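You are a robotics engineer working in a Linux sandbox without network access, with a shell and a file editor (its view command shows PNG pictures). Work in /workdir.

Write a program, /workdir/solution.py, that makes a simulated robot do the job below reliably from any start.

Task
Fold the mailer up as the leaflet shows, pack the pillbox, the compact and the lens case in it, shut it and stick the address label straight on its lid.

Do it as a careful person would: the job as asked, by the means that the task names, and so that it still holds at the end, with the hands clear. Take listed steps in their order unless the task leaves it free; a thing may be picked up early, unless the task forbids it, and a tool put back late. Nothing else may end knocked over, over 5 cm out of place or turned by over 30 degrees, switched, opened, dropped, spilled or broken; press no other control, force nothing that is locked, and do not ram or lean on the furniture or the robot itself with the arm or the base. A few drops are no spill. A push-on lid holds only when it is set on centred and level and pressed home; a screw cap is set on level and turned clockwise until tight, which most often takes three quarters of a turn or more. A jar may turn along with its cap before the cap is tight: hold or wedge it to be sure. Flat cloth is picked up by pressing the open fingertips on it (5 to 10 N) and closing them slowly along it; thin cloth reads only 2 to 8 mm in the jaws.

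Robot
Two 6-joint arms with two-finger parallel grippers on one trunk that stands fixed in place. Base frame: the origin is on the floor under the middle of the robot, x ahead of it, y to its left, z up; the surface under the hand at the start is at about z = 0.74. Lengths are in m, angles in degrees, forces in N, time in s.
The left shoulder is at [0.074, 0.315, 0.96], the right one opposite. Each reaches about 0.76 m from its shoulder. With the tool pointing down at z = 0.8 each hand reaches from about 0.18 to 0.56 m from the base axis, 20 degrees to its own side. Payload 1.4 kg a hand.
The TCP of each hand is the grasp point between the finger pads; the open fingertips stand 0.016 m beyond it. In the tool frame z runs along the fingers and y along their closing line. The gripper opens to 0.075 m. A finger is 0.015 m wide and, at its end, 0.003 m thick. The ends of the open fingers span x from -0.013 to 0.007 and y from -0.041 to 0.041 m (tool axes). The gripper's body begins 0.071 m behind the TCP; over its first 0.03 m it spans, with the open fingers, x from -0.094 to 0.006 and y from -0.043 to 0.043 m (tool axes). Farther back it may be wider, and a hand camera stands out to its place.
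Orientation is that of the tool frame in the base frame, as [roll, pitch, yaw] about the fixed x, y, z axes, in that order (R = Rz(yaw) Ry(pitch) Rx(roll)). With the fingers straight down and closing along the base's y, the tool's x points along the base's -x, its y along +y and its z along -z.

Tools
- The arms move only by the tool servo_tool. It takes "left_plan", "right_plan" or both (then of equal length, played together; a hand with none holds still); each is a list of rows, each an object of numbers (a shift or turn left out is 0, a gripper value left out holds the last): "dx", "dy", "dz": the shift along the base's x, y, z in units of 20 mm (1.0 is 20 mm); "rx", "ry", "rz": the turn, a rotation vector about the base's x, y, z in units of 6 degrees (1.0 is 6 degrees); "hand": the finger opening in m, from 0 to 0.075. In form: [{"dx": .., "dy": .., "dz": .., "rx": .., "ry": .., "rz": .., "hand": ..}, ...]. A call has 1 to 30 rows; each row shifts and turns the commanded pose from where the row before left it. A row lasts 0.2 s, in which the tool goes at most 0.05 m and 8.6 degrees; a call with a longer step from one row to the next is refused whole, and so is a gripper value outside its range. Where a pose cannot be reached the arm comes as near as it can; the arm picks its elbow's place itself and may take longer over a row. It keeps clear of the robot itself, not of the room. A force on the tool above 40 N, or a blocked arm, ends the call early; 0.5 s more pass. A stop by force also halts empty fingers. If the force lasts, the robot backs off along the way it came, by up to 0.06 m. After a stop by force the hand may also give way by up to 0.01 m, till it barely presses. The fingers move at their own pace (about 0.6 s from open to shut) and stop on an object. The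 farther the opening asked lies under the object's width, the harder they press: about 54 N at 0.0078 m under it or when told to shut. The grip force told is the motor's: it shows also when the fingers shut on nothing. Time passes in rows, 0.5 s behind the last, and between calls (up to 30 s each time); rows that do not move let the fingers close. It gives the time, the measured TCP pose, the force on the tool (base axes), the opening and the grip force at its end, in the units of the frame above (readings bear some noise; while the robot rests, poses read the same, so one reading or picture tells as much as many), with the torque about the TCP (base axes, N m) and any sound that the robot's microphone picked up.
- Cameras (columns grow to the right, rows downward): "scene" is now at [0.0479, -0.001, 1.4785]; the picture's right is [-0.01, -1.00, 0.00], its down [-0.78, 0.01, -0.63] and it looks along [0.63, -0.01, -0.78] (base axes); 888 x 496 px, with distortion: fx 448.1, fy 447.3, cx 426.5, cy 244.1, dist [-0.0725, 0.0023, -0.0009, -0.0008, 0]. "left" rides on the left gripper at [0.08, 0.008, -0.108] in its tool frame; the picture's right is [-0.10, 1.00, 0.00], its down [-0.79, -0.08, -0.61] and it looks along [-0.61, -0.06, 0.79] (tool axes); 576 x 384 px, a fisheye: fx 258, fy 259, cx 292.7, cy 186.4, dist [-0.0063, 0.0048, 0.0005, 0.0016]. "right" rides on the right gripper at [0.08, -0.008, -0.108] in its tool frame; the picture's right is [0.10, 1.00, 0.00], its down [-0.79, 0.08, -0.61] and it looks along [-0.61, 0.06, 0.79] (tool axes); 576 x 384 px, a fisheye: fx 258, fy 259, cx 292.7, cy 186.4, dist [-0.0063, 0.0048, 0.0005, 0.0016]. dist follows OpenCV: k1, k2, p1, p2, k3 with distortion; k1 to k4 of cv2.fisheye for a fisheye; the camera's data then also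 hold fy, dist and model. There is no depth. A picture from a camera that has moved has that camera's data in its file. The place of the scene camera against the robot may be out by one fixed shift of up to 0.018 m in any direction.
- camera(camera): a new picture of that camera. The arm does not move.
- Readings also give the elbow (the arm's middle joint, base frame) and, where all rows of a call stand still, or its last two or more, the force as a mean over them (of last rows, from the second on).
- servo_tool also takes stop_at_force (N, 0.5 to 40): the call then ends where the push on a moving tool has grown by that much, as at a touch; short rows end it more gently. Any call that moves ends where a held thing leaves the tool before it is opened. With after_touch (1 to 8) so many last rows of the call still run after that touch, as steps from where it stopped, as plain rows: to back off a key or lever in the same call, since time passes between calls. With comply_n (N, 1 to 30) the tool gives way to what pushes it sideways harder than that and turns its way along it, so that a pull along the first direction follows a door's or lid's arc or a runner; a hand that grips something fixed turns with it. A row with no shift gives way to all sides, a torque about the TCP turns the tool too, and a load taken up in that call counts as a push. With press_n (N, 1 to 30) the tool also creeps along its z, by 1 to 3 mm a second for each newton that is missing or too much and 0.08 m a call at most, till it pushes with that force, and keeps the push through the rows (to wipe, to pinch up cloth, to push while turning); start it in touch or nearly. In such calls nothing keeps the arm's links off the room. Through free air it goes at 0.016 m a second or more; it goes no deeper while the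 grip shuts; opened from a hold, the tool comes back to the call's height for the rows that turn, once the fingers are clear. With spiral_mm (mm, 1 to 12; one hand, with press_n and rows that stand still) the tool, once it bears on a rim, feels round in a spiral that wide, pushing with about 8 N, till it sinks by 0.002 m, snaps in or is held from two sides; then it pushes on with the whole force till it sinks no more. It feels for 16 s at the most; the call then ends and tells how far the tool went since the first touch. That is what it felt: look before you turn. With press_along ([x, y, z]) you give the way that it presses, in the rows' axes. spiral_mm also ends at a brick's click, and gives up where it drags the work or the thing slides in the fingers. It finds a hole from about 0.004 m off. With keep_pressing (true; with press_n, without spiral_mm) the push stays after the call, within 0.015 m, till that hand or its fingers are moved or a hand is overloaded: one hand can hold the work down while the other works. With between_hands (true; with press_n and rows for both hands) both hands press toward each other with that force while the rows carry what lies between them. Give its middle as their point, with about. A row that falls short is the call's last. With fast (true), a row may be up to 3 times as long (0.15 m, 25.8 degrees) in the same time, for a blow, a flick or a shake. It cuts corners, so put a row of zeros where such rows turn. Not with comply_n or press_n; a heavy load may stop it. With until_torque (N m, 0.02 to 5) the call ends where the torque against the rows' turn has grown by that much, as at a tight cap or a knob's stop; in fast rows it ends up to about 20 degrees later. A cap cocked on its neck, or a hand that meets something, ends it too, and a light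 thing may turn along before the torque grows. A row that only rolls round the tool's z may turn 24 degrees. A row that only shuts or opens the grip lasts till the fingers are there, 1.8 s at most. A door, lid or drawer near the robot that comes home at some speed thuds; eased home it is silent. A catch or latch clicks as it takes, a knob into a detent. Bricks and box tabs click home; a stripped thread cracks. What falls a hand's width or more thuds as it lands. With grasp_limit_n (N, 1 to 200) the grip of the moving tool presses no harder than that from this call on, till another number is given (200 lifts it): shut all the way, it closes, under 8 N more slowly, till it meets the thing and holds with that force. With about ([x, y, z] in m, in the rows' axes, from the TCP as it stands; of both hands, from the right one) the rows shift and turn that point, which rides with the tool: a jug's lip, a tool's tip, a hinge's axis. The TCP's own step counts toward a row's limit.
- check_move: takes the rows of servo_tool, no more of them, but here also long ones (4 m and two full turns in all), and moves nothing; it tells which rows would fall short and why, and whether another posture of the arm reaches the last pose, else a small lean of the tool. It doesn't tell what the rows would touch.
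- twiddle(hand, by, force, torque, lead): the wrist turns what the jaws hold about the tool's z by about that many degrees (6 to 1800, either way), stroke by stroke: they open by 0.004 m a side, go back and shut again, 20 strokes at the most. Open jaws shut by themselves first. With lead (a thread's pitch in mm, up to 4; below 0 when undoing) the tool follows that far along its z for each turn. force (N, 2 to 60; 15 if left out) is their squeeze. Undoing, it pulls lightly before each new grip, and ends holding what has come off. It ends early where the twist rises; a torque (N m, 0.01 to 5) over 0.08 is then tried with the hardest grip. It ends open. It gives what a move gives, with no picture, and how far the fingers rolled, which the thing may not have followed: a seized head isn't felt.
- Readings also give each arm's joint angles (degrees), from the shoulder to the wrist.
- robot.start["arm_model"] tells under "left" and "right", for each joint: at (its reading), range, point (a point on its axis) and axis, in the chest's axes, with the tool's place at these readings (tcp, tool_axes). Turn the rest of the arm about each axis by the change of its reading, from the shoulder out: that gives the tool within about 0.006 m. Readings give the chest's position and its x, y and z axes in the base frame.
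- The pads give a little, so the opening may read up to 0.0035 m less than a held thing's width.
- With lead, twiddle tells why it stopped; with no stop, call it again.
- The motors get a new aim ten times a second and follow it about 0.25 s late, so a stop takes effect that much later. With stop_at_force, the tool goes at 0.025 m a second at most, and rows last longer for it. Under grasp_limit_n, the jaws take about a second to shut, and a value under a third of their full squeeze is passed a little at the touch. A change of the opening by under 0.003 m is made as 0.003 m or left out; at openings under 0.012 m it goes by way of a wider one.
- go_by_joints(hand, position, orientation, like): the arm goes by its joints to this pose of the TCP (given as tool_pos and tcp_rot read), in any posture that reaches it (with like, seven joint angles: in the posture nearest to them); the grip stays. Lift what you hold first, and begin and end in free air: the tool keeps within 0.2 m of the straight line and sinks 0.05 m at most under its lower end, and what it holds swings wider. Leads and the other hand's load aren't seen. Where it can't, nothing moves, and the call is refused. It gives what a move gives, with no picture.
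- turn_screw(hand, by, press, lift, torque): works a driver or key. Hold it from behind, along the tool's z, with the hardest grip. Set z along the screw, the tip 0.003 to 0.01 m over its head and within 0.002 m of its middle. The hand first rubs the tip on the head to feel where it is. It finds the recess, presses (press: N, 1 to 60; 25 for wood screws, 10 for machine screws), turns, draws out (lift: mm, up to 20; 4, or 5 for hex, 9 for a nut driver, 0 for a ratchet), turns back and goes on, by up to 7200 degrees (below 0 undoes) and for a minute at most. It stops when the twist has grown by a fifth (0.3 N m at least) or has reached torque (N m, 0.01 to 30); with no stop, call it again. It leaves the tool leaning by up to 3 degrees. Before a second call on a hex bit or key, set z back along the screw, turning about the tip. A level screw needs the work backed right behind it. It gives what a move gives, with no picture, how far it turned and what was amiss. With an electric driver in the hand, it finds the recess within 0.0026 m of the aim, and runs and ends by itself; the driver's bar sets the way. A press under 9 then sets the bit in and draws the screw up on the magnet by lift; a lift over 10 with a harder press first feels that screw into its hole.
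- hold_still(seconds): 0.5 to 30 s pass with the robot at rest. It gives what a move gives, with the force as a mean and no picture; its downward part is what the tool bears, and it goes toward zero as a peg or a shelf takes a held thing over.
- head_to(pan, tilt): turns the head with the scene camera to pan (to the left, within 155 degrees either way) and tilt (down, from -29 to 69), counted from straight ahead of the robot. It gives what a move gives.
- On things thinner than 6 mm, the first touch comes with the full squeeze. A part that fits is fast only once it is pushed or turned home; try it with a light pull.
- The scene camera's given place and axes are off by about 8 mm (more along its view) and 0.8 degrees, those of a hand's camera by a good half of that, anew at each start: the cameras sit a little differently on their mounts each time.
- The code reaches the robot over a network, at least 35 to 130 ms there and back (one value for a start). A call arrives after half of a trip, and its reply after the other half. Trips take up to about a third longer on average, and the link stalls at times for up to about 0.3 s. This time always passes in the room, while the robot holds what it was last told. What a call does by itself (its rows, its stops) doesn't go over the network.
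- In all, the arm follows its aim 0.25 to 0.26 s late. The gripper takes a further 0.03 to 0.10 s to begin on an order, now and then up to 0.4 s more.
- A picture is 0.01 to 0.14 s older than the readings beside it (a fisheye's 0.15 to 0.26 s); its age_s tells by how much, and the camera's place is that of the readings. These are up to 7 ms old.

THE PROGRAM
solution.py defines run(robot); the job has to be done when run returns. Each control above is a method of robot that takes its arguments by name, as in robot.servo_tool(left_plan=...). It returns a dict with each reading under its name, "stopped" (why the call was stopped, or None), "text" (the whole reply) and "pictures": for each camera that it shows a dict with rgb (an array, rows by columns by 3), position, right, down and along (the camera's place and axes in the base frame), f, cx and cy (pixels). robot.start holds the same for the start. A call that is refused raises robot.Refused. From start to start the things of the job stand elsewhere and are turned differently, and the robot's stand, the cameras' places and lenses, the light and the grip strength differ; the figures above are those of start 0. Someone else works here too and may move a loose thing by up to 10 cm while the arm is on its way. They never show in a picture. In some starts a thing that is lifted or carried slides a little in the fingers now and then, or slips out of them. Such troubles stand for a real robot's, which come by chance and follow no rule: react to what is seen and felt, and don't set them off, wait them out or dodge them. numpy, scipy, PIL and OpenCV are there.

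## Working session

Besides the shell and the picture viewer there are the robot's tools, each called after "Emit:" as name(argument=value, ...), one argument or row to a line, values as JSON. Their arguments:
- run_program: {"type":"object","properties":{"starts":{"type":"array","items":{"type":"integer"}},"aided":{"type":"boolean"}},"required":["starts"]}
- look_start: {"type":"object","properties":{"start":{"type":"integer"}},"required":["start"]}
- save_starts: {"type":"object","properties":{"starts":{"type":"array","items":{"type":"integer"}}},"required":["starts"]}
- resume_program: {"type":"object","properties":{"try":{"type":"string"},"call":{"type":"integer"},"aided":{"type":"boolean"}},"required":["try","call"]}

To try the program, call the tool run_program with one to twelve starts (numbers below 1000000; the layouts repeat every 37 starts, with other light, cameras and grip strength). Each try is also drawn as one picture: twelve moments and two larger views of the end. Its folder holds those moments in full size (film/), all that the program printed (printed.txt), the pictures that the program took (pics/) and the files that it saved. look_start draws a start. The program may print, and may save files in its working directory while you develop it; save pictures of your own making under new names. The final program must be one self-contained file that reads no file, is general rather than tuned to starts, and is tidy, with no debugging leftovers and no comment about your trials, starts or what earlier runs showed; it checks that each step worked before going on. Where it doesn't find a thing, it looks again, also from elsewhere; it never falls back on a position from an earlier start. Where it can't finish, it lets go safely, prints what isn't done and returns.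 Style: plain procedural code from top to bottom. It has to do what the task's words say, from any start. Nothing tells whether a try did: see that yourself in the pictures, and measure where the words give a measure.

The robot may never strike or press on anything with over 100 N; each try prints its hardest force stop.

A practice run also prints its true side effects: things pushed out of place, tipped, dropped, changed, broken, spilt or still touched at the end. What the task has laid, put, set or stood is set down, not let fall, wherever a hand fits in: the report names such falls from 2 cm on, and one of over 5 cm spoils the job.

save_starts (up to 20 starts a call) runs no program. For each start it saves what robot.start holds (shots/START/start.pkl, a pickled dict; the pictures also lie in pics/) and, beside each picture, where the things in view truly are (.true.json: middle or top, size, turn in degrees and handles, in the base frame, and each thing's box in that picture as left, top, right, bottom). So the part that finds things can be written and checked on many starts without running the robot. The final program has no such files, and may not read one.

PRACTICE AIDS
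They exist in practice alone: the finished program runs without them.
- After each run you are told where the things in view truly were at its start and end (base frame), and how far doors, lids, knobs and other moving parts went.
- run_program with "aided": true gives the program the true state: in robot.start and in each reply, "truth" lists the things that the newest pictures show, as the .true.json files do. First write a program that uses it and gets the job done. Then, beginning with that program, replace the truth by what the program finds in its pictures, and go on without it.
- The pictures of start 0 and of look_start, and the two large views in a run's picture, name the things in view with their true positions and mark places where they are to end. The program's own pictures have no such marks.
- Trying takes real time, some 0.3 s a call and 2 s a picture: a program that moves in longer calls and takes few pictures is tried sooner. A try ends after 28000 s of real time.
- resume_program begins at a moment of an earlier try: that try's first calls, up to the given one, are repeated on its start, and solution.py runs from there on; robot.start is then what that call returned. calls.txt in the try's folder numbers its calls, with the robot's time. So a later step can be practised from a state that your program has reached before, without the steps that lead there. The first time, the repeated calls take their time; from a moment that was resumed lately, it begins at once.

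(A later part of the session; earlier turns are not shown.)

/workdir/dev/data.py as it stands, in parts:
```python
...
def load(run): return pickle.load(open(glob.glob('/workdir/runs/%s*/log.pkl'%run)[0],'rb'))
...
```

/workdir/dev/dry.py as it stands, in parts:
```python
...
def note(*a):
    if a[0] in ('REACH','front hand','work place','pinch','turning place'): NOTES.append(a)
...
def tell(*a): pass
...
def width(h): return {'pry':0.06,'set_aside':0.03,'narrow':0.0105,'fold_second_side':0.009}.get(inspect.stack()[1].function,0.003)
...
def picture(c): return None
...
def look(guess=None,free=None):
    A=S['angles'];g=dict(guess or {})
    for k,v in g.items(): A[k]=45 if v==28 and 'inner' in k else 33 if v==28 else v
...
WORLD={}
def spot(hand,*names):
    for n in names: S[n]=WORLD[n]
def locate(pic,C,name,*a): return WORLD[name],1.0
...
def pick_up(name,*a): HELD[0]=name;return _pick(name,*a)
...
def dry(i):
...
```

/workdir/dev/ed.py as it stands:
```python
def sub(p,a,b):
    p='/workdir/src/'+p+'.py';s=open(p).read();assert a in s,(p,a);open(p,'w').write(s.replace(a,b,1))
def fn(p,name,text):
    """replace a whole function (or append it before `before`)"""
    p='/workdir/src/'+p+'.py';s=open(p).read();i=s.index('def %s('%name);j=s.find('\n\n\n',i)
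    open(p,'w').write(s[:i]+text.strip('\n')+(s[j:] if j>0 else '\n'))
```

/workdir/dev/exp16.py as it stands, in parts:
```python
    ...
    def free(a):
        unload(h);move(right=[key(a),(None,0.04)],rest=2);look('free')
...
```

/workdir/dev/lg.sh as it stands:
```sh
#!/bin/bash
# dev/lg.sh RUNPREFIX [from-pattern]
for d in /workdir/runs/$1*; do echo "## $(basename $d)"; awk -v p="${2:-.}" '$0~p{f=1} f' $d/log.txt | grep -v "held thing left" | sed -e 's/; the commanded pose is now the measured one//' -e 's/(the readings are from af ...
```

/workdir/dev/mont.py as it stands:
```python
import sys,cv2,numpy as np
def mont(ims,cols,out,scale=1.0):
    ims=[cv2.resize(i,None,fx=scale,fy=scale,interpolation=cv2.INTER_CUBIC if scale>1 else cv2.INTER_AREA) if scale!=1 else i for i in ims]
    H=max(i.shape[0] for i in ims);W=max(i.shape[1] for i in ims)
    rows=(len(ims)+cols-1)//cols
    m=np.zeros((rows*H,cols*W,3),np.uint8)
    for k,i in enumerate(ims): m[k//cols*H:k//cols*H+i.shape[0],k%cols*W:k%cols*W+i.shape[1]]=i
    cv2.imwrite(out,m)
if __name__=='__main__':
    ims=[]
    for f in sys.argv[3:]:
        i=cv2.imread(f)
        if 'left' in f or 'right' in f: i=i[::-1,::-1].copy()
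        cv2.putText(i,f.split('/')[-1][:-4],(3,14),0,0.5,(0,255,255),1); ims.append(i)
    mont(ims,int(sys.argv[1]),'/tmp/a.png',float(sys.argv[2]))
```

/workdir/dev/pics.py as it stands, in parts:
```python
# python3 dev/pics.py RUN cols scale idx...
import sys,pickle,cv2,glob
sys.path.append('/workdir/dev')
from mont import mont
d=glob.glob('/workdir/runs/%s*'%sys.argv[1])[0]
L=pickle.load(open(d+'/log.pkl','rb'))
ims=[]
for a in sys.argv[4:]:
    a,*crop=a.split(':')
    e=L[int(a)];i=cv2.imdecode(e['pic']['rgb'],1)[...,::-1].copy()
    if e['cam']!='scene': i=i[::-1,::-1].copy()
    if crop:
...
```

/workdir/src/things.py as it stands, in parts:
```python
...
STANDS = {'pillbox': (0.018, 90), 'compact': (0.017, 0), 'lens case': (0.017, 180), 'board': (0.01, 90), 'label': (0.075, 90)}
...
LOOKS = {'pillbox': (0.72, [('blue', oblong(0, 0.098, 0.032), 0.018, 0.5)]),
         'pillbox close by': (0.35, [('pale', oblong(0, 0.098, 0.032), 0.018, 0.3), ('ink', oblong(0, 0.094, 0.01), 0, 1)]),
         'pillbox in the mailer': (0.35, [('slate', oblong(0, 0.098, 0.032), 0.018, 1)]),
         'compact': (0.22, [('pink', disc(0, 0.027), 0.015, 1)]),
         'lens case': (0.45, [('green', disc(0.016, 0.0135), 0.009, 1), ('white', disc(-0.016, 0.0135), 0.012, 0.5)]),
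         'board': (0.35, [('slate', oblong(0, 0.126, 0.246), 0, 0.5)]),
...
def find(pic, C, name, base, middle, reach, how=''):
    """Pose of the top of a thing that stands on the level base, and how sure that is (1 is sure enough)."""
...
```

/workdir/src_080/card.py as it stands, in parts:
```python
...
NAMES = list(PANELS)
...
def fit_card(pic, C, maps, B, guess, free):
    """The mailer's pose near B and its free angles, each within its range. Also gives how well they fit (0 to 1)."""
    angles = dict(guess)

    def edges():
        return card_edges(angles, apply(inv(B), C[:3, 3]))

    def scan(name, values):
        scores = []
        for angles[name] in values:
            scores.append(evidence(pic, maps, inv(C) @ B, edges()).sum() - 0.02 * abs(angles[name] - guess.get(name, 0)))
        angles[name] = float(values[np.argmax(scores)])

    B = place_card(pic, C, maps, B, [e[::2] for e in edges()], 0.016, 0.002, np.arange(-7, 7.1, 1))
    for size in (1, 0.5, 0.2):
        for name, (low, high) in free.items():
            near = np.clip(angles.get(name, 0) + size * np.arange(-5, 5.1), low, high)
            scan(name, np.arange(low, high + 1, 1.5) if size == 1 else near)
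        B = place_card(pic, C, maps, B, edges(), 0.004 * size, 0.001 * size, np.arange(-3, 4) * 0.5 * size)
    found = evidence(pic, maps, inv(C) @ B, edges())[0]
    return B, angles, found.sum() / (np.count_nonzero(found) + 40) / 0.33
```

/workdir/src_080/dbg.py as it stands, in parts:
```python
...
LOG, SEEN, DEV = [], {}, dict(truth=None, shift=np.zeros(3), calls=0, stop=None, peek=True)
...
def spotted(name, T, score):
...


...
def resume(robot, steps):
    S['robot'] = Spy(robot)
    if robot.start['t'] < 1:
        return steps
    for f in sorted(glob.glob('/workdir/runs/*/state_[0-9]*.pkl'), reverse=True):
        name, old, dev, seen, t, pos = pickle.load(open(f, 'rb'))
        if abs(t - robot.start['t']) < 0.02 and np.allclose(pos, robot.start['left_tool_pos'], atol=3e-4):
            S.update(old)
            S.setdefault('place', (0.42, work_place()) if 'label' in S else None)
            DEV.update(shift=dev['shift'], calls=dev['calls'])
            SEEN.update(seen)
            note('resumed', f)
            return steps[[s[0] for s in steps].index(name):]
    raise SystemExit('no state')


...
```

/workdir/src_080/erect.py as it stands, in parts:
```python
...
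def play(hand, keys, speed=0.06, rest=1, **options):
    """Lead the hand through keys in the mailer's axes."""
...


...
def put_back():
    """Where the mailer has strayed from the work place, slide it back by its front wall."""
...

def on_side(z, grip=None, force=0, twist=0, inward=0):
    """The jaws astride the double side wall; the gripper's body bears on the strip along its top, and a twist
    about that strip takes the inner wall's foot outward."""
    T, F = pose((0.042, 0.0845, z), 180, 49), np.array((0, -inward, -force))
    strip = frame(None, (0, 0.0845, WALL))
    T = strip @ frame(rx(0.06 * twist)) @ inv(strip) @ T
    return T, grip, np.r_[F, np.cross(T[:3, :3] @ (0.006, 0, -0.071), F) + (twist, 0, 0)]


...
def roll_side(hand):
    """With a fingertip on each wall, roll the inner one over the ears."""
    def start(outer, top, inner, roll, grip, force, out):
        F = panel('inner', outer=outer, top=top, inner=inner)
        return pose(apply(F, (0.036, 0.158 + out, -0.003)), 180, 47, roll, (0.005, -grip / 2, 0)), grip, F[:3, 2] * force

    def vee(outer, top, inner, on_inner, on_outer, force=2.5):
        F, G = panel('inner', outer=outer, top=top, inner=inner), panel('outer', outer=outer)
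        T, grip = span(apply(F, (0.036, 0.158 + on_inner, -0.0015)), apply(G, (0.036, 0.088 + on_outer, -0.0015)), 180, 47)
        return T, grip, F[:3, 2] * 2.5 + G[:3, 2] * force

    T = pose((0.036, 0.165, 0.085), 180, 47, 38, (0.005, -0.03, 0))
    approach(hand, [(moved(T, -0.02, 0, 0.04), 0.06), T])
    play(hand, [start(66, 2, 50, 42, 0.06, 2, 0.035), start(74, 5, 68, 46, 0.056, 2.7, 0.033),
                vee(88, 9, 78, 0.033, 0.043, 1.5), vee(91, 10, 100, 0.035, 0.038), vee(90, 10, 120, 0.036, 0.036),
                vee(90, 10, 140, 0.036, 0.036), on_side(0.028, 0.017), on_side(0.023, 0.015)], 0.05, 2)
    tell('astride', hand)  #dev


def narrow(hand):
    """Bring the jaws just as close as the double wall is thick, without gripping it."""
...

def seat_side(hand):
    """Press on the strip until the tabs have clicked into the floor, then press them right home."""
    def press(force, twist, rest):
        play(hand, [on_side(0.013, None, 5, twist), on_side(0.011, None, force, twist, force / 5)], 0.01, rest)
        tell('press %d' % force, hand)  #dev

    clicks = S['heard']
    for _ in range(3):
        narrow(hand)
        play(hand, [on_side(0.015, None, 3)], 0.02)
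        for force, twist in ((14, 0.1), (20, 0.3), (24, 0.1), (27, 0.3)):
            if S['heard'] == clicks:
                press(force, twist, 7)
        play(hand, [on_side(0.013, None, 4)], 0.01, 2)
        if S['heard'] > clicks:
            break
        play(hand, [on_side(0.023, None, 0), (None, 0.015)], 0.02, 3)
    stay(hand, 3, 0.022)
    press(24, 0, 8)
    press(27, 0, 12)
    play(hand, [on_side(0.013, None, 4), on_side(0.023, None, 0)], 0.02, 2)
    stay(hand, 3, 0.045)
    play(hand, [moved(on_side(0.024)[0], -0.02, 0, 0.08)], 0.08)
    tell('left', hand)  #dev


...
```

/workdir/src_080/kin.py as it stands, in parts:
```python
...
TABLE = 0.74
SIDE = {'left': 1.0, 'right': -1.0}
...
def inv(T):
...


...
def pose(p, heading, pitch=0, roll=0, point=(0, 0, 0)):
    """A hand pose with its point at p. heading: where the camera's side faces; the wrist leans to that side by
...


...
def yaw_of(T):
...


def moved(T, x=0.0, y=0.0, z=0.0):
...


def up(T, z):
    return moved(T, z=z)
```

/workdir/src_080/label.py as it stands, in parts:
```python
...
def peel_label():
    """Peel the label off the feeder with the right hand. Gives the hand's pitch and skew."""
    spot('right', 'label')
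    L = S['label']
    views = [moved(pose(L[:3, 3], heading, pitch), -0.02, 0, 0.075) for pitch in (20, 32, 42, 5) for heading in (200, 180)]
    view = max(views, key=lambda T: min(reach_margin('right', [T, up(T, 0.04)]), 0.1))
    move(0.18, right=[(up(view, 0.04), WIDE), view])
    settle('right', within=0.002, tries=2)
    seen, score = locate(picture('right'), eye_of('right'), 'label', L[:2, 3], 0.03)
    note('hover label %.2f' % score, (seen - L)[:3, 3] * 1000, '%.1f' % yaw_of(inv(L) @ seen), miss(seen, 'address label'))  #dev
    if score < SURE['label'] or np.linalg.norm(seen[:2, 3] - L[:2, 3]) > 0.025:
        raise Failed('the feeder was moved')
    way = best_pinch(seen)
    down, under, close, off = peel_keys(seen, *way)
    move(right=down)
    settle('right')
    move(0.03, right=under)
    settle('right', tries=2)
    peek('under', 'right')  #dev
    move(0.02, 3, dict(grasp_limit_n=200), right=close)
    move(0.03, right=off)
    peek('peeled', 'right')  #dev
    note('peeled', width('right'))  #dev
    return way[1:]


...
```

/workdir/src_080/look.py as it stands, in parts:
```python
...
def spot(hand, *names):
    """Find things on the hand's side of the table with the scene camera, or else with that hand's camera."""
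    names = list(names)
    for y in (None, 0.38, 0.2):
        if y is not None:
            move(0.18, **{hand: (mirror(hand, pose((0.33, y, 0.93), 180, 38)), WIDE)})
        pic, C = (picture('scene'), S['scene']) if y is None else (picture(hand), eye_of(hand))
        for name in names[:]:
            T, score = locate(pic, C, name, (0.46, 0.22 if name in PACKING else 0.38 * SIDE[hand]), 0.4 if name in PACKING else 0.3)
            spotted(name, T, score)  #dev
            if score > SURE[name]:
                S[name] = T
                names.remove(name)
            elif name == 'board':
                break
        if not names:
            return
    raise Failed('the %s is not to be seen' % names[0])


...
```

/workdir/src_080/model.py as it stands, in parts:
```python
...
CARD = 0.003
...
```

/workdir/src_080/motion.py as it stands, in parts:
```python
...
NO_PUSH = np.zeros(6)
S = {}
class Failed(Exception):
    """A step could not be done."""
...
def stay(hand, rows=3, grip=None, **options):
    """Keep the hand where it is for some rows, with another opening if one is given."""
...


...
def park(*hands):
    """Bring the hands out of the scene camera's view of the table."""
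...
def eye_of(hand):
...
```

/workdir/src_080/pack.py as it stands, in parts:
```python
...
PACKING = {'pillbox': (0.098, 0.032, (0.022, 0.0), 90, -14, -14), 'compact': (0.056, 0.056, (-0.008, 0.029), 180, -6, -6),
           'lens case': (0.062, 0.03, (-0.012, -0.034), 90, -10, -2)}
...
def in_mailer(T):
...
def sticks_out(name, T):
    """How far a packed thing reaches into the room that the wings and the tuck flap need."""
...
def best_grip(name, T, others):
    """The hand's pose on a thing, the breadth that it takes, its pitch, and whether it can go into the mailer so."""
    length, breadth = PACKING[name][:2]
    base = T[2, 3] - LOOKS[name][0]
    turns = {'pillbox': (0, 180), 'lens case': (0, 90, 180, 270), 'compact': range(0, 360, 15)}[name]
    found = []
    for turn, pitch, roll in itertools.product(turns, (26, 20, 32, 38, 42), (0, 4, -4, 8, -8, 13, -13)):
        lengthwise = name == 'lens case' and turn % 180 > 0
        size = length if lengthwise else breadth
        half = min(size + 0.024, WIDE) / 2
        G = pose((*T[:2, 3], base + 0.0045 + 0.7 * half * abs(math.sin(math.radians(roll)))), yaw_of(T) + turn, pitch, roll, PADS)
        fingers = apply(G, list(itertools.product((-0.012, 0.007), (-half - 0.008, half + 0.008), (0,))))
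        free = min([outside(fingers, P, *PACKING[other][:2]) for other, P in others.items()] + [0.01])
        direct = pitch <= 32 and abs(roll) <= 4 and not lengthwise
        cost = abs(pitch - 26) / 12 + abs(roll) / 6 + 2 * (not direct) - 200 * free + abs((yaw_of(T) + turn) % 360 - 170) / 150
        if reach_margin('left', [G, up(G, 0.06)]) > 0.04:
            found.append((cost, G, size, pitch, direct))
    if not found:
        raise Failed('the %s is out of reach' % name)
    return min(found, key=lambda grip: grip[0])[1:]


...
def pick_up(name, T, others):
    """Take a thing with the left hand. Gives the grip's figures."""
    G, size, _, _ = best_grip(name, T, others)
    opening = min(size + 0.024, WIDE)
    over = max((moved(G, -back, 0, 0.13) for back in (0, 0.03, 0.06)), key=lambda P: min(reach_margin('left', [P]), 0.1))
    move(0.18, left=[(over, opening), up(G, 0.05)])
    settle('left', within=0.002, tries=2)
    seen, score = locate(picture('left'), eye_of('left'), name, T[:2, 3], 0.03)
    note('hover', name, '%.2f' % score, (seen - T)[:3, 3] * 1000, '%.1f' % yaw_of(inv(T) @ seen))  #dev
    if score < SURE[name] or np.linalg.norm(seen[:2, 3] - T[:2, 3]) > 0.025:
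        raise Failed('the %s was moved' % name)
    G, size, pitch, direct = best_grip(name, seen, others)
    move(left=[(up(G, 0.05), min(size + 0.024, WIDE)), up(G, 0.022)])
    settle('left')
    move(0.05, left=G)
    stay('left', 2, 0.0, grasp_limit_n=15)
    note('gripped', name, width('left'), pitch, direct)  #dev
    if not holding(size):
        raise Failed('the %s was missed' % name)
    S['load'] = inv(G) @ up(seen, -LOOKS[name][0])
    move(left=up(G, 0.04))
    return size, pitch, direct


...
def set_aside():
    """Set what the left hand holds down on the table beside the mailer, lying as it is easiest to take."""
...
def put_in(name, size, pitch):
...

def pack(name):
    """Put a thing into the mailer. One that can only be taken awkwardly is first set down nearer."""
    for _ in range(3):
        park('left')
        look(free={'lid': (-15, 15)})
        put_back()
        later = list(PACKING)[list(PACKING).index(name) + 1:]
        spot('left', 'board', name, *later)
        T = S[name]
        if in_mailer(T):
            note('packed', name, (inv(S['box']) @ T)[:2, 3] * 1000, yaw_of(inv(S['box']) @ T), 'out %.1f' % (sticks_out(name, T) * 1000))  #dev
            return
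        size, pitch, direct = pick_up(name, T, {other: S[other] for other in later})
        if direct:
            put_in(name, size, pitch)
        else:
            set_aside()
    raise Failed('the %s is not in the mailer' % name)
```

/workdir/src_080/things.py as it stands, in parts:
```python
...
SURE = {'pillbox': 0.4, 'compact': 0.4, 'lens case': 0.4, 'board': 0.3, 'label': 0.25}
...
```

```bash
cd /workdir && python3 - <<'EOF'
exec(open('/workdir/dev/ed.py').read())
sub('card','''    for size in (1, 0.5, 0.2):
        for name, (low, high) in free.items():
''','''    for size in (1, 1, 0.5, 0.2) if len(free) > 1 else (1, 0.5, 0.2):
        for name in sorted(free, key=NAMES.index):
            low, high = free[name]
''')
sub('look','''            T, score = locate(pic, C, name, (0.46, 0.22 if name in PACKING else 0.38 * SIDE[hand]), 0.4 if name in PACKING else 0.3)
            spotted(name, T, score)  #dev
            if score > SURE[name]:
''','''            middle, reach = ((0.46, 0.22), 0.4) if name in PACKING else ((0.46, 0.38 * SIDE[hand]), 0.3)
            T, sure = locate(pic, C, name, middle, reach, '' if y is None else ' close by')
            spotted(name, T, sure)  #dev
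            if sure > 1:
''')
sub('pack','base = T[2, 3] - LOOKS[name][0]','base = T[2, 3] - STANDS[name][0]')
sub('pack',"up(seen, -LOOKS[name][0])","up(seen, -STANDS[name][0])")
sub('pack','''    seen, score = locate(picture('left'), eye_of('left'), name, T[:2, 3], 0.03)
    note('hover', name, '%.2f' % score,''','''    seen, sure = locate(picture('left'), eye_of('left'), name, T[:2, 3], 0.03, ' close by')
    note('hover', name, '%.2f' % sure,''')
sub('pack','if score < SURE[name] or','if sure < 1 or')
sub('label',"""    seen, score = locate(picture('right'), eye_of('right'), 'label', L[:2, 3], 0.03)
    note('hover label %.2f' % score,""","""    seen, sure = locate(picture('right'), eye_of('right'), 'label', L[:2, 3], 0.03)
    note('hover label %.2f' % sure,""")
sub('label',"if score < SURE['label'] or","if sure < 1 or")
fn('pack','pack','''def pack(name):
    """Put a thing into the mailer. One that can only be taken awkwardly is first set down nearer."""
    for _ in range(4):
        park('left')
        look(free={'lid': (-15, 15)})
        put_back()
        T, sure = find(picture('scene'), S['scene'], name, TABLE + CARD, S['box'][:2, 3], 0.06, ' in the mailer')
        if sure > 1 and in_mailer(T):
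            note('packed', name, '%.2f' % sure, (inv(S['box']) @ T)[:2, 3] * 1000, yaw_of(inv(S['box']) @ T), 'out %.1f' % (sticks_out(name, T) * 1000))  #dev
            return
        later = list(PACKING)[list(PACKING).index(name) + 1:]
        spot('left', 'board', name, *later)
        size, pitch, direct = pick_up(name, S[name], {other: S[other] for other in later})
        if direct:
            put_in(name, size, pitch)
        else:
            set_aside()
    raise Failed('the %s is not in the mailer' % name)
''')
sub('erect','def on_side(z, grip=None, force=0, twist=0, inward=0):','def on_side(z, grip=None, force=0, twist=0, inward=0, x=0.041):')
sub('erect','T, F = pose((0.042, 0.0845, z), 180, 49)','T, F = pose((x, 0.0845, z), 180, 49)')
sub('erect','''on_side(0.028, 0.017), on_side(0.023, 0.015)], 0.05, 2)
    tell('astride', hand)  #dev
''','''on_side(0.028, 0.017, 2, x=0.033), on_side(0.021, 0.014, 4, x=0.031)], 0.05, 2)
    tell('astride', hand)  #dev
    play(hand, [on_side(0.013, None, 13, x=0.033)], 0.015, 5)
    tell('creased', hand)  #dev
''')
fn('erect','narrow','''def narrow(hand, asked):
    """Bring the jaws just as close as the double wall is thick, without gripping it. Gives the opening last asked."""
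    for _ in range(5):
        stay(hand, 3, 0.015)
        stay(hand, 4, asked)
        note('narrow', '%.4f' % asked, width(hand), S['reply'][hand + '_grip_force'])  #dev
        if S['reply'][hand + '_grip_force'] > 8 and width(hand) < 0.0104:
            asked += 0.0003
        elif width(hand) > 0.0103:
            asked = max(asked - 0.0003, 0.0092)
        else:
            break
    return asked
''')
fn('erect','seat_side','''def seat_side(hand):
    """Press on the strip until the tabs have clicked into the floor, then press them right home."""
    def press(force, twist, rest):
        play(hand, [on_side(0.013, None, 5, twist), on_side(0.011, None, force, twist, force / 5)], 0.01, rest)
        tell('press %d' % force, hand)  #dev

    clicks, asked = S['heard'], 0.0099
    for _ in range(6):
        play(hand, [on_side(0.014, None, 3), (on_side(0.022)[0], 0.015, NO_PUSH)], 0.02, 2)
        asked = narrow(hand, asked)
        play(hand, [on_side(0.015, None, 3)], 0.02)
        for force, twist in ((14, 0.1), (20, 0.3), (24, 0.1)):
            if S['heard'] == clicks and S['reply'][hand + '_grip_force'] < 15:
                press(force, twist, 6)
        if S['heard'] > clicks:
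            break
    play(hand, [on_side(0.013, None, 4)], 0.01, 2)
    stay(hand, 3, 0.022)
    press(23, 0, 8)
    press(26, 0, 8)
    play(hand, [on_side(0.013, None, 4), on_side(0.023, None, 0)], 0.02, 2)
    stay(hand, 3, 0.045)
    play(hand, [moved(on_side(0.024)[0], -0.02, 0, 0.08)], 0.08)
    tell('left', hand)  #dev
''')
EOF
grep -n "SURE\|LOOKS\[" src/*.py; cat dev/build.py; python3 dev/dry.py 1 2>&1 | tail -15
```

```text
src/things.py:75:    (height, turn), (least, parts) = STANDS[name], LOOKS.get(name + how, LOOKS[name])
import sys,re,py_compile
ORDER=['kin','cam','model','tips','motion','flat','card','things','look','erect','pack','shut','label','main']
text=''.join(open(f'/workdir/src/{f}.py').read() for f in ORDER)
if 'final' in sys.argv:
    text=open('/workdir/src/head.py').read()+''.join(l for l in text.splitlines(True) if not l.rstrip().endswith('#dev'))
else:
    text+=open('/workdir/src/dbg.py').read()
    for a in sys.argv[1:]:
        text+='\n'+a+'\n'
open('/workdir/solution.py','w').write(text)
py_compile.compile('/workdir/solution.py',doraise=True)
print(len(text.splitlines()),'lines')
Traceback (most recent call last):
  File "/workdir/dev/dry.py", line 71, in <module>
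    out=dry(i);print(i,'yaw %.0f'%((LAY[i]['mailer']['yaw']+180)%180-90),out,[n[1:] for n in NOTES],{k[:14]:round(float(v),2) for k,v in margins().items() if v<0.03},len(ROWS)//5,'s')
  File "/workdir/dev/dry.py", line 59, in dry
    try: (bear if name=='finding the blank' else step)()
         ~~~~~~~~~~~~~~~~~~~~~~~~~~~~~~~~~~~~~~~~~~~~~^^
  File "/workdir/src/pack.py", line 124, in pack
    T, sure = find(picture('scene'), S['scene'], name, TABLE + CARD, S['box'][:2, 3], 0.06, ' in the mailer')
                                     ~^^^^^^^^^
KeyError: 'scene'
```

```bash
cd /workdir && cat dev/dry.py
```

```text
# dev only: dry run on the layouts with an ideal robot
exec(open('/workdir/dev/sl.py').read())
import inspect
ROWS=[];STEP=[''];NOTES=[]
def note(*a):
    if a[0] in ('REACH','front hand','work place','pinch','turning place'): NOTES.append(a)
def peek(*a): pass
def tell(*a): pass
def set_reply():
    r=dict(S['reply'])
    for h in SIDE:
        T=fk(h,S[h]['want']);r[h+'_tool_pos']=T[:3,3];r[h+'_tcp_rot']=Rot.from_matrix(T[:3,:3]).as_euler('xyz',degrees=True)
    S['reply']=r
def send(rows,again=True,**o):
    n=len(next(iter(rows.values())))
    for k in range(n):
        for h,p in rows.items(): S[h]['want'],S[h]['grip'],S[h]['push']=p[k]
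        ROWS.append((STEP[0],{h:(S[h]['want'],S[h]['grip']) for h in SIDE},tuple(rows),S['box'].copy(),dict(S['angles'])))
    set_reply();return True
def joints(h): return S[h]['want']
def settle(*a,**k): pass
def wait(s): pass
def width(h): return {'pry':0.06,'set_aside':0.03,'narrow':0.0105,'fold_second_side':0.009}.get(inspect.stack()[1].function,0.003)
def holding(s): return True
def passable(*a): return True
def miss(*a): return ''
def picture(c): return None
def has_moved(): return False
def look(guess=None,free=None):
    A=S['angles'];g=dict(guess or {})
    for k,v in g.items(): A[k]=45 if v==28 and 'inner' in k else 33 if v==28 else v
def true(i,n):
    L=LAY[i]
    if n=='board':
        a,b=(np.array(L[k]['centre']) for k in ('pillbox','lens case'))
        if 'lost property board' in L: return frame(rz(np.radians(L['pillbox']['yaw'])),L['lost property board']['centre'])
        return frame(rz(np.radians(L['pillbox']['yaw'])),(a+b)/2)
    if n=='label': t=L['address label'];return frame(rz(np.radians((t['yaw']+180)%180-90)),t['centre'])
    if n not in L:
        T=true(i,'pillbox');T[:2,3]=(T[:2,3]+true(i,'lens case')[:2,3])/2;return T
    t=L[n];return up(frame(rz(np.radians(t['yaw'])),t['centre']),0.009)
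WORLD={}
def spot(hand,*names):
    for n in names: S[n]=WORLD[n]
def locate(pic,C,name,*a): return WORLD[name],1.0
_let_go=let_go;_pick=pick_up;HELD=[None]
def pick_up(name,*a): HELD[0]=name;return _pick(name,*a)
def let_go(size):
    T=wanted('left')@S['load'];WORLD[HELD[0]]=up(planar(*T[:2,3],yaw_of(T)),T[2,3]+LOOKS[HELD[0]][0]);_let_go(size)
def dry(i):
    start(i);ROWS.clear();NOTES.clear()
    t=LAY[i]['mailer'];S.update(box=up(planar(*t['centre'][:2],(t['yaw']+180)%180-90),FLOOR),angles={})
    for n in ('board','label',*PACKING): WORLD[n]=true(i,n)
    out=[]
    def bear():
        park('left','right');v=[len(survey(h,S['box'])) for h in SIDE];out.append(v)
    for name,step,_ in job():
        STEP[0]=name
        try: (bear if name=='finding the blank' else step)()
        except Failed as e: out.append('%s: %s'%(name,e));break
    return out
def margins():
    M={}
    for name,hands,moving,B,A in ROWS:
        for h in moving:
            q=hands[h][0];m=min(np.min(q-Q_LOW),np.min(Q_HIGH-q),q[2]-0.24-0.2)
            M[name]=min(M.get(name,9),m)
    return M
if __name__=='__main__':
    for i in map(int,sys.argv[1:]) if sys.argv[1:] else range(37):
        out=dry(i);print(i,'yaw %.0f'%((LAY[i]['mailer']['yaw']+180)%180-90),out,[n[1:] for n in NOTES],{k[:14]:round(float(v),2) for k,v in margins().items() if v<0.03},len(ROWS)//5,'s')
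```

```bash
cd /workdir && python3 - <<'EOF'
s=open('dev/dry.py').read()
s=s.replace("def locate(pic,C,name,*a): return WORLD[name],1.0","def locate(pic,C,name,*a): return WORLD[name],2.0\ndef find(pic,C,name,*a): return WORLD[name],2.0").replace("LOOKS[HELD","STANDS[HELD").replace("angles={})","angles={},scene=None)").replace("'narrow':0.0105","'narrow':0.0100")
open('dev/dry.py','w').write(s)
EOF
python3 dev/dry.py 1 2 2>&1 | tail -5; python3 dev/build.py
```

```text
1 yaw 55 [[7, 7]] [(['0.32', '-2.02'],), ('-0.070', 'left'), (array([350., -70.]),), ((45, -10, 0),)] {} 620 s
2 yaw -52 [[7, 7]] [(['-2.18', '0.23'],), ('0.005', 'right'), (array([365.,  10.]),), ((45, -10, 0),)] {} 622 s
2042 lines
```

Emit:
resume_program(
  try="078_start39",
  call=513,
  aided=true,
)

```text
start 39: the program crashed; ended at 930 s after 0 calls; force stops 0; side effects: none; picture: runs/081_start39/film.png
truly, at the start (base frame, m): mailer middle [0.443, 0.011, 0.741], turned -142.0 degrees; pillbox middle [0.622, 0.494, 0.759], turned 12.0 degrees; mailer inside top [0.445, 0.008, 0.743], turned -142.0 degrees; compact middle [0.638, 0.416, 0.758], turned 12.0 degrees; lens case middle [0.654, 0.337, 0.758], turned 12.0 degrees; address label middle [0.476, -0.362, 0.815], turned -75.0 degrees; label feeder middle [0.513, -0.352, 0.777], turned -75.0 degrees; mailer right lid wing middle [0.472, -0.188, 0.741], turned to 0.0 degrees (shut 90.0, open 0.0); mailer right inner wall middle [0.294, -0.106, 0.741], turned to 0.0 degrees (shut 90.0, open 0.0); mailer right back ear middle [0.41, -0.125, 0.741], turned to 0.0 degrees (shut 90.0, open 0.0); mailer right wall top middle [0.321, -0.084, 0.741], turned to 0.0 degrees (shut 90.0, open 0.0); mailer right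 outer wall middle [0.349, -0.063, 0.741], turned to -0.0 degrees (shut 90.0, open 0.0); mailer tuck flap middle [0.602, -0.191, 0.741], turned to -0.0 degrees (shut 90.0, open 0.0); mailer lid middle [0.551, -0.126, 0.741], turned to -0.0 degrees (shut 90.0, open 0.0)
truly, at the end (base frame, m): mailer middle [0.452, 0.005, 0.741], turned -91.0 degrees; pillbox middle [0.489, -0.002, 0.752], turned -93.0 degrees; mailer inside top [0.456, 0.005, 0.743], turned -91.0 degrees; compact middle [0.445, 0.038, 0.751], turned 18.0 degrees; lens case middle [0.437, -0.023, 0.751], turned -92.0 degrees; address label middle [0.476, -0.362, 0.815], turned -75.0 degrees; label feeder middle [0.513, -0.352, 0.777], turned -75.0 degrees; mailer left lid wing middle [0.513, 0.104, 0.86], turned to -1.4 degrees (shut 90.0, open 0.0); mailer left wall top middle [0.453, 0.09, 0.805], turned to 79.5 degrees (shut 90.0, open 0.0); mailer right lid wing middle [0.509, -0.096, 0.86], turned to 0.3 degrees (shut 90.0, open 0.0); mailer left front ear middle [0.422, 0.091, 0.772], turned to 89.5 degrees (shut 90.0, open 0.0); mailer right wall top middle [0.451, -0.08, 0.805], turned to 86.2 degrees (shut 90.0, open 0.0); mailer left outer wall middle [0.453, 0.094, 0.773], turned to 89.6 degrees (shut 90.0, open 0.0); mailer left inner wall middle [0.453, 0.087, 0.775], turned to 99.8 degrees (shut 90.0, open 0.0); mailer right front ear middle [0.419, -0.079, 0.772], turned to 89.5 degrees (shut 90.0, open 0.0)
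truly, parts that move: mailer right lid wing turns from 90 (shut) to 0 (open) degrees: 0 at the start, 0 to 0.3 on the way, 0.3 at the end; mailer right inner wall turns from 90 (shut) to 0 (open) degrees: 0 at the start, 0 to 126.7 on the way, 93.2 at the end; mailer right back ear turns from 90 (shut) to 0 (open) degrees: 0 at the start, 0 to 90.8 on the way, 89.5 at the end; mailer right wall top turns from 90 (shut) to 0 (open) degrees: 0 at the start, 0 to 88.5 on the way, 86.2 at the end; mailer right outer wall turns from 90 (shut) to 0 (open) degrees: -0 at the start, -0 to 90.4 on the way, 89.6 at the end; mailer tuck flap turns from 90 (shut) to 0 (open) degrees: -0 at the start, -0.1 to 0.1 on the way, -0.1 at the end; mailer lid turns from 90 (shut) to 0 (open) degrees: -0 at the start, -1.3 to -0 on the way, -1.3 at the end; mailer left inner wall turns from 90 (shut) to 0 (open) degrees: 43.1 at the start, 42.7 to 134.1 on the way, 99.8 at the end
no state
```

```bash
cd /workdir && ls runs/078_start39 runs/081_start39; sed -n '510,516p' runs/078_start39/calls.txt; grep ===== runs/078_start39/log.txt; python3 -c "
import pickle,glob
for f in sorted(glob.glob('runs/078_start39/state_*.pkl')):
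    s=pickle.load(open(f,'rb'));print(f,s[0],s[4],s[5])"; cat runs/081_start39/printed.txt | tail -5; cat runs/081_start39/calls.txt | tail -2
```

```text
runs/078_start39:
calls.txt
film
film.png
log.pkl
log.txt
pics
printed.txt
solution.py
state_278.pkl
state_353.pkl
state_418.pkl
state_451.pkl
state_483.pkl
state_513.pkl

runs/081_start39:
calls.txt
film
film.png
printed.txt
solution.py
510 926.6 s servo_tool
511 926.7 s camera
512 927.9 s camera
513 929.4 s hold_still
514 929.4 s camera
515 930.6 s servo_tool
516 932.0 s servo_tool
278/561 ===== locking the right side wall 05:45:47
353/685 ===== locking the left side wall 05:50:24
418/790 ===== packing the pillbox 05:54:08
451/841 ===== packing the compact 05:55:13
483/886 ===== packing the lens case 05:56:07
513/929 ===== folding the left wing in 05:56:59
runs/078_start39/state_278.pkl locking the right side wall 560.9 [0.2734, 0.3952, 0.9581]
runs/078_start39/state_353.pkl locking the left side wall 684.7 [0.2966, 0.3959, 1.0397]
runs/078_start39/state_418.pkl packing the pillbox 790.0 [0.2992, 0.3946, 1.0409]
runs/078_start39/state_451.pkl packing the compact 841.4 [0.2938, 0.3949, 1.0489]
runs/078_start39/state_483.pkl packing the lens case 885.7 [0.2951, 0.3954, 1.0501]
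runs/078_start39/state_513.pkl folding the left wing in 929.4 [0.2936, 0.3964, 1.0482]
no state
512 928.4 s camera
513 929.9 s hold_still
```

```bash
cd /workdir && python3 - <<'EOF'
exec(open('/workdir/dev/ed.py').read())
sub('dbg',"""    for f in sorted(glob.glob('/workdir/runs/*/state_[0-9]*.pkl'), reverse=True):
""","""    for f in glob.glob('/workdir/runs/%s*/state_%d.pkl' % DEV['from']):
""")
sub('dbg',"if abs(t - robot.start['t']) < 0.02 and np.allclose(pos, robot.start['left_tool_pos'], atol=3e-4):","if abs(t - robot.start['t']) < 5:")
EOF
python3 dev/build.py "DEV['from']=('078',513)"
```

```text
2044 lines
```

Emit:
resume_program(
  try="078_start39",
  call=513,
  aided=true,
)

```text
start 39: the program ran to its end; ended at 1294 s after 211 calls; force stops 0; side effects: lp label is still touched; picture: runs/082_start39/film.png
truly, at the start (base frame, m): mailer middle [0.443, 0.011, 0.741], turned -142.0 degrees; pillbox middle [0.622, 0.494, 0.759], turned 12.0 degrees; mailer inside top [0.445, 0.008, 0.743], turned -142.0 degrees; compact middle [0.638, 0.416, 0.758], turned 12.0 degrees; lens case middle [0.654, 0.337, 0.758], turned 12.0 degrees; address label middle [0.476, -0.362, 0.815], turned -75.0 degrees; label feeder middle [0.513, -0.352, 0.777], turned -75.0 degrees; mailer right lid wing middle [0.472, -0.188, 0.741], turned to 0.0 degrees (shut 90.0, open 0.0); mailer right inner wall middle [0.294, -0.106, 0.741], turned to 0.0 degrees (shut 90.0, open 0.0); mailer right back ear middle [0.41, -0.125, 0.741], turned to 0.0 degrees (shut 90.0, open 0.0); mailer right wall top middle [0.321, -0.084, 0.741], turned to 0.0 degrees (shut 90.0, open 0.0); mailer right outer wall middle [0.349, -0.063, 0.741], turned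 to -0.0 degrees (shut 90.0, open 0.0); mailer tuck flap middle [0.602, -0.191, 0.741], turned to -0.0 degrees (shut 90.0, open 0.0); mailer lid middle [0.551, -0.126, 0.741], turned to -0.0 degrees (shut 90.0, open 0.0)
truly, at the end (base frame, m): pillbox middle [0.437, 0.005, 0.752], turned -93.0 degrees; compact middle [0.387, 0.046, 0.751], turned 19.0 degrees; address label middle [0.335, -0.007, 0.809], turned -89.0 degrees; mailer front wall middle [0.344, 0.016, 0.773], turned to 89.2 degrees (shut 90.0, open 0.0); mailer tuck flap middle [0.347, 0.016, 0.772], turned to 88.5 degrees (shut 90.0, open 0.0); mailer right front ear middle [0.369, -0.07, 0.772], turned to 89.5 degrees (shut 90.0, open 0.0); mailer lid middle [0.401, 0.015, 0.802], turned to 91.1 degrees (shut 90.0, open 0.0); mailer right wall top middle [0.4, -0.07, 0.804], turned to 90.5 degrees (shut 90.0, open 0.0); mailer right lid wing middle [0.401, -0.062, 0.779], turned to 89.0 degrees (shut 90.0, open 0.0); mailer right inner wall middle [0.4, -0.066, 0.773], turned to 88.9 degrees (shut 90.0, open 0.0); mailer right outer wall middle [0.4, -0.073, 0.773], turned to 89.6 degrees (shut 90.0, open 0.0); mailer left wall top middle [0.401, 0.101, 0.805], turned to 83.9 degrees (shut 90.0, open 0.0); mailer left lid wing middle [0.402, 0.093, 0.779], turned to 89.1 degrees (shut 90.0, open 0.0); mailer left inner wall middle [0.401, 0.097, 0.774], turned to 95.4 degrees (shut 90.0, open 0.0); mailer left outer wall middle [0.401, 0.104, 0.773], turned to 89.6 degrees (shut 90.0, open 0.0); mailer back wall middle [0.457, 0.015, 0.773], turned to 91.1 degrees (shut 90.0, open 0.0)
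truly, parts that move: mailer right lid wing turns from 90 (shut) to 0 (open) degrees: 0 at the start, 0 to 144.3 on the way, 89 at the end; mailer right inner wall turns from 90 (shut) to 0 (open) degrees: 0 at the start, 0 to 93.3 on the way, 88.9 at the end; mailer right back ear turns from 90 (shut) to 0 (open) degrees: 0 at the start, 0 to 0 on the way, 0 at the end; mailer right wall top turns from 90 (shut) to 0 (open) degrees: 0 at the start, 0 to 91.5 on the way, 90.5 at the end; mailer right outer wall turns from 90 (shut) to 0 (open) degrees: -0 at the start, -0 to 89.6 on the way, 89.6 at the end; mailer tuck flap turns from 90 (shut) to 0 (open) degrees: -0 at the start, -1.6 to 148 on the way, 88.5 at the end; mailer lid turns from 90 (shut) to 0 (open) degrees: -0 at the start, -1.3 to 91.3 on the way, 91.1 at the end; mailer left lid wing turns from 90 (shut) to 0 (open) degrees: -1.4 at the start, -1.4 to 140.8 on the way, 89.1 at the end
Stopped at sticking the label on: an arm could not get where it had to.
Not done: sticking the label on.
```

```bash
cd /workdir; dev/lg.sh 082 | head -90
```

```text
## 082_start39
513/0 resumed /workdir/runs/078_start39/state_513.pkl
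514/931 ===== folding the left wing in 07:14:52
514/931 put back [33.2 -0.6] -1.1500000000000006
526/952   pic 0 scene  | box 420 7 -1 tilt 0
526/952 look 0 q 0.39/0.39 err [-1.1 -1.7] 1
536/968   pic 1 scene  | tuck=3 lid=4 box 424 7 -1 tilt 0
536/968 look 1 q 0.36/0.36 err [-0.8 -1.9] 1
540/980   pic 2 scene wing | lw=141 tuck=6 box 431 4 -3 tilt 1
546/992   pic 3 scene  | lw=78 tuck=1
546/992 look 3 q 0.42/0.42 err [-0.9 -1.9] 1 lw=79(78) lid=2() tuck=2(1)
547/996 ===== folding the right wing in 07:16:33
556/1009   pic 4 scene  | box 436 4 -3 tilt 0
556/1009 look 4 q 0.32/0.32 err [-1.2 -2.1] 0
559/1020   pic 5 scene wing | rw=100 tuck=-2 box 436 15 -3 tilt 0
565/1032   pic 6 scene  | rw=53
565/1032 look 6 q 0.43/0.43 err [-1.2 -2.1] 1 rw=53(53) lid=2() tuck=1(-0)
565/1032 TROUBLE a wing does not stay in
566/1032   pic 7 scene trouble |
577/1047 look 8 q 0.43/0.43 err [-1.2 -2.1] 1 lid=2() tuck=1(-0)
588/1065   pic 9 scene  | tuck=3
588/1065 look 9 q 0.32/0.32 err [-1.1 -1.8] 0
595/1080   pic 10 scene wing | rw=132 box 445 21 -1 tilt 1
601/1093   pic 11 scene  | rw=73
601/1093 look 11 q 0.45/0.45 err [-1.8 -2. ] 1 rw=73(73) lid=-1() tuck=8(1)
601/1093 TROUBLE a wing does not stay in
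602/1093   pic 12 scene trouble |
613/1107 look 13 q 0.45/0.45 err [-1.8 -2. ] 1 lid=-1() tuck=8(1)
613/1107 put back [23.6 14.7] -1.3499999999999996
626/1132   pic 14 scene  | box 418 8 -1 tilt 0
626/1132 look 14 q 0.43/0.43 err [-0.2 -2.9] 1
635/1148   pic 15 scene  | box 423 8 -1 tilt 0
635/1148 look 15 q 0.33/0.33 err [-1.7 -2. ] 1
642/1163   pic 16 scene wing | rw=144 tuck=6 box 431 15 2 tilt 0
648/1174   pic 17 scene  | rw=81 tuck=2
648/1174 look 17 q 0.44/0.44 err [-1.2 -2.3] -0 rw=82(81) lid=2() tuck=1(2)
649/1178 ===== shutting the lid 07:21:23
657/1190 look 18 q 0.40/0.40 err [-2.2 -1.6] 1
663/1200   pic 19 scene twisted | tuck=76
673/1219   pic 20 left handed |
683/1231   pic 21 left swung | tuck=141 lid=72 rw=89 rt=90 ri=89 lw=89 lt=84 box 409 22 2 tilt 0
687/1237   pic 22 left in | lid=77 tuck=100 box 407 20 1 tilt 0
693/1248   pic 23 scene  | li=95 box 401 15 0 tilt 0
693/1248 look 23 q 0.62/0.27 err [-3.  -1.9] 1 lid=89()
694/1251 ===== sticking the label on 07:23:40
696/1252 look 24 q 0.62/0.62 err [-3.  -1.9] 1
697/1252 spot label 2.37 [ 478. -360.  815.] 16 err [ 1.6 -2.7] 1
699/1256   pic 26 right  | lid=91 tuck=88
699/1256 hover label 2.06 [-4. -4.  0.] 0.0 err [-2.4 -6.7] 1
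700/1256 CHECK every row is in reach
700/1256 pinch (45, -10, 0)
707/1267   pic 27 right under |
710/1274   pic 28 right peeled |
710/1274 peeled 0.0003
712/1278 look 29 q 0.28/0.19 
717/1283   pic 30 scene over |
719/1291 SAID left hand out of reach, approached as far as the arm can: row 10 (row 10: the arm would meet the other arm; short by 0.004 m and 0.0 degrees)
719/1291 TROUBLE an arm could not get where it had to
720/1291   pic 31 scene trouble |
723/1294 SAID right hand out of reach, approached as far as the arm can: row 1 (row 1: the arm would meet the other arm; short by 0.011 m and 2.0 degrees)
724/1294   pic 32 scene end |
724/1294 END 07:25:05
```

```bash
cd /workdir && python3 dev/pics.py 082 3 1.3 2:220,40,670,380 5:220,40,670,380 10:220,40,670,380 16:220,40,670,380 19:220,40,670,380 23:220,40,670,380 30:220,40,670,380 31:220,40,670,380 32:220,40,670,380
```

```text
(no output)
```

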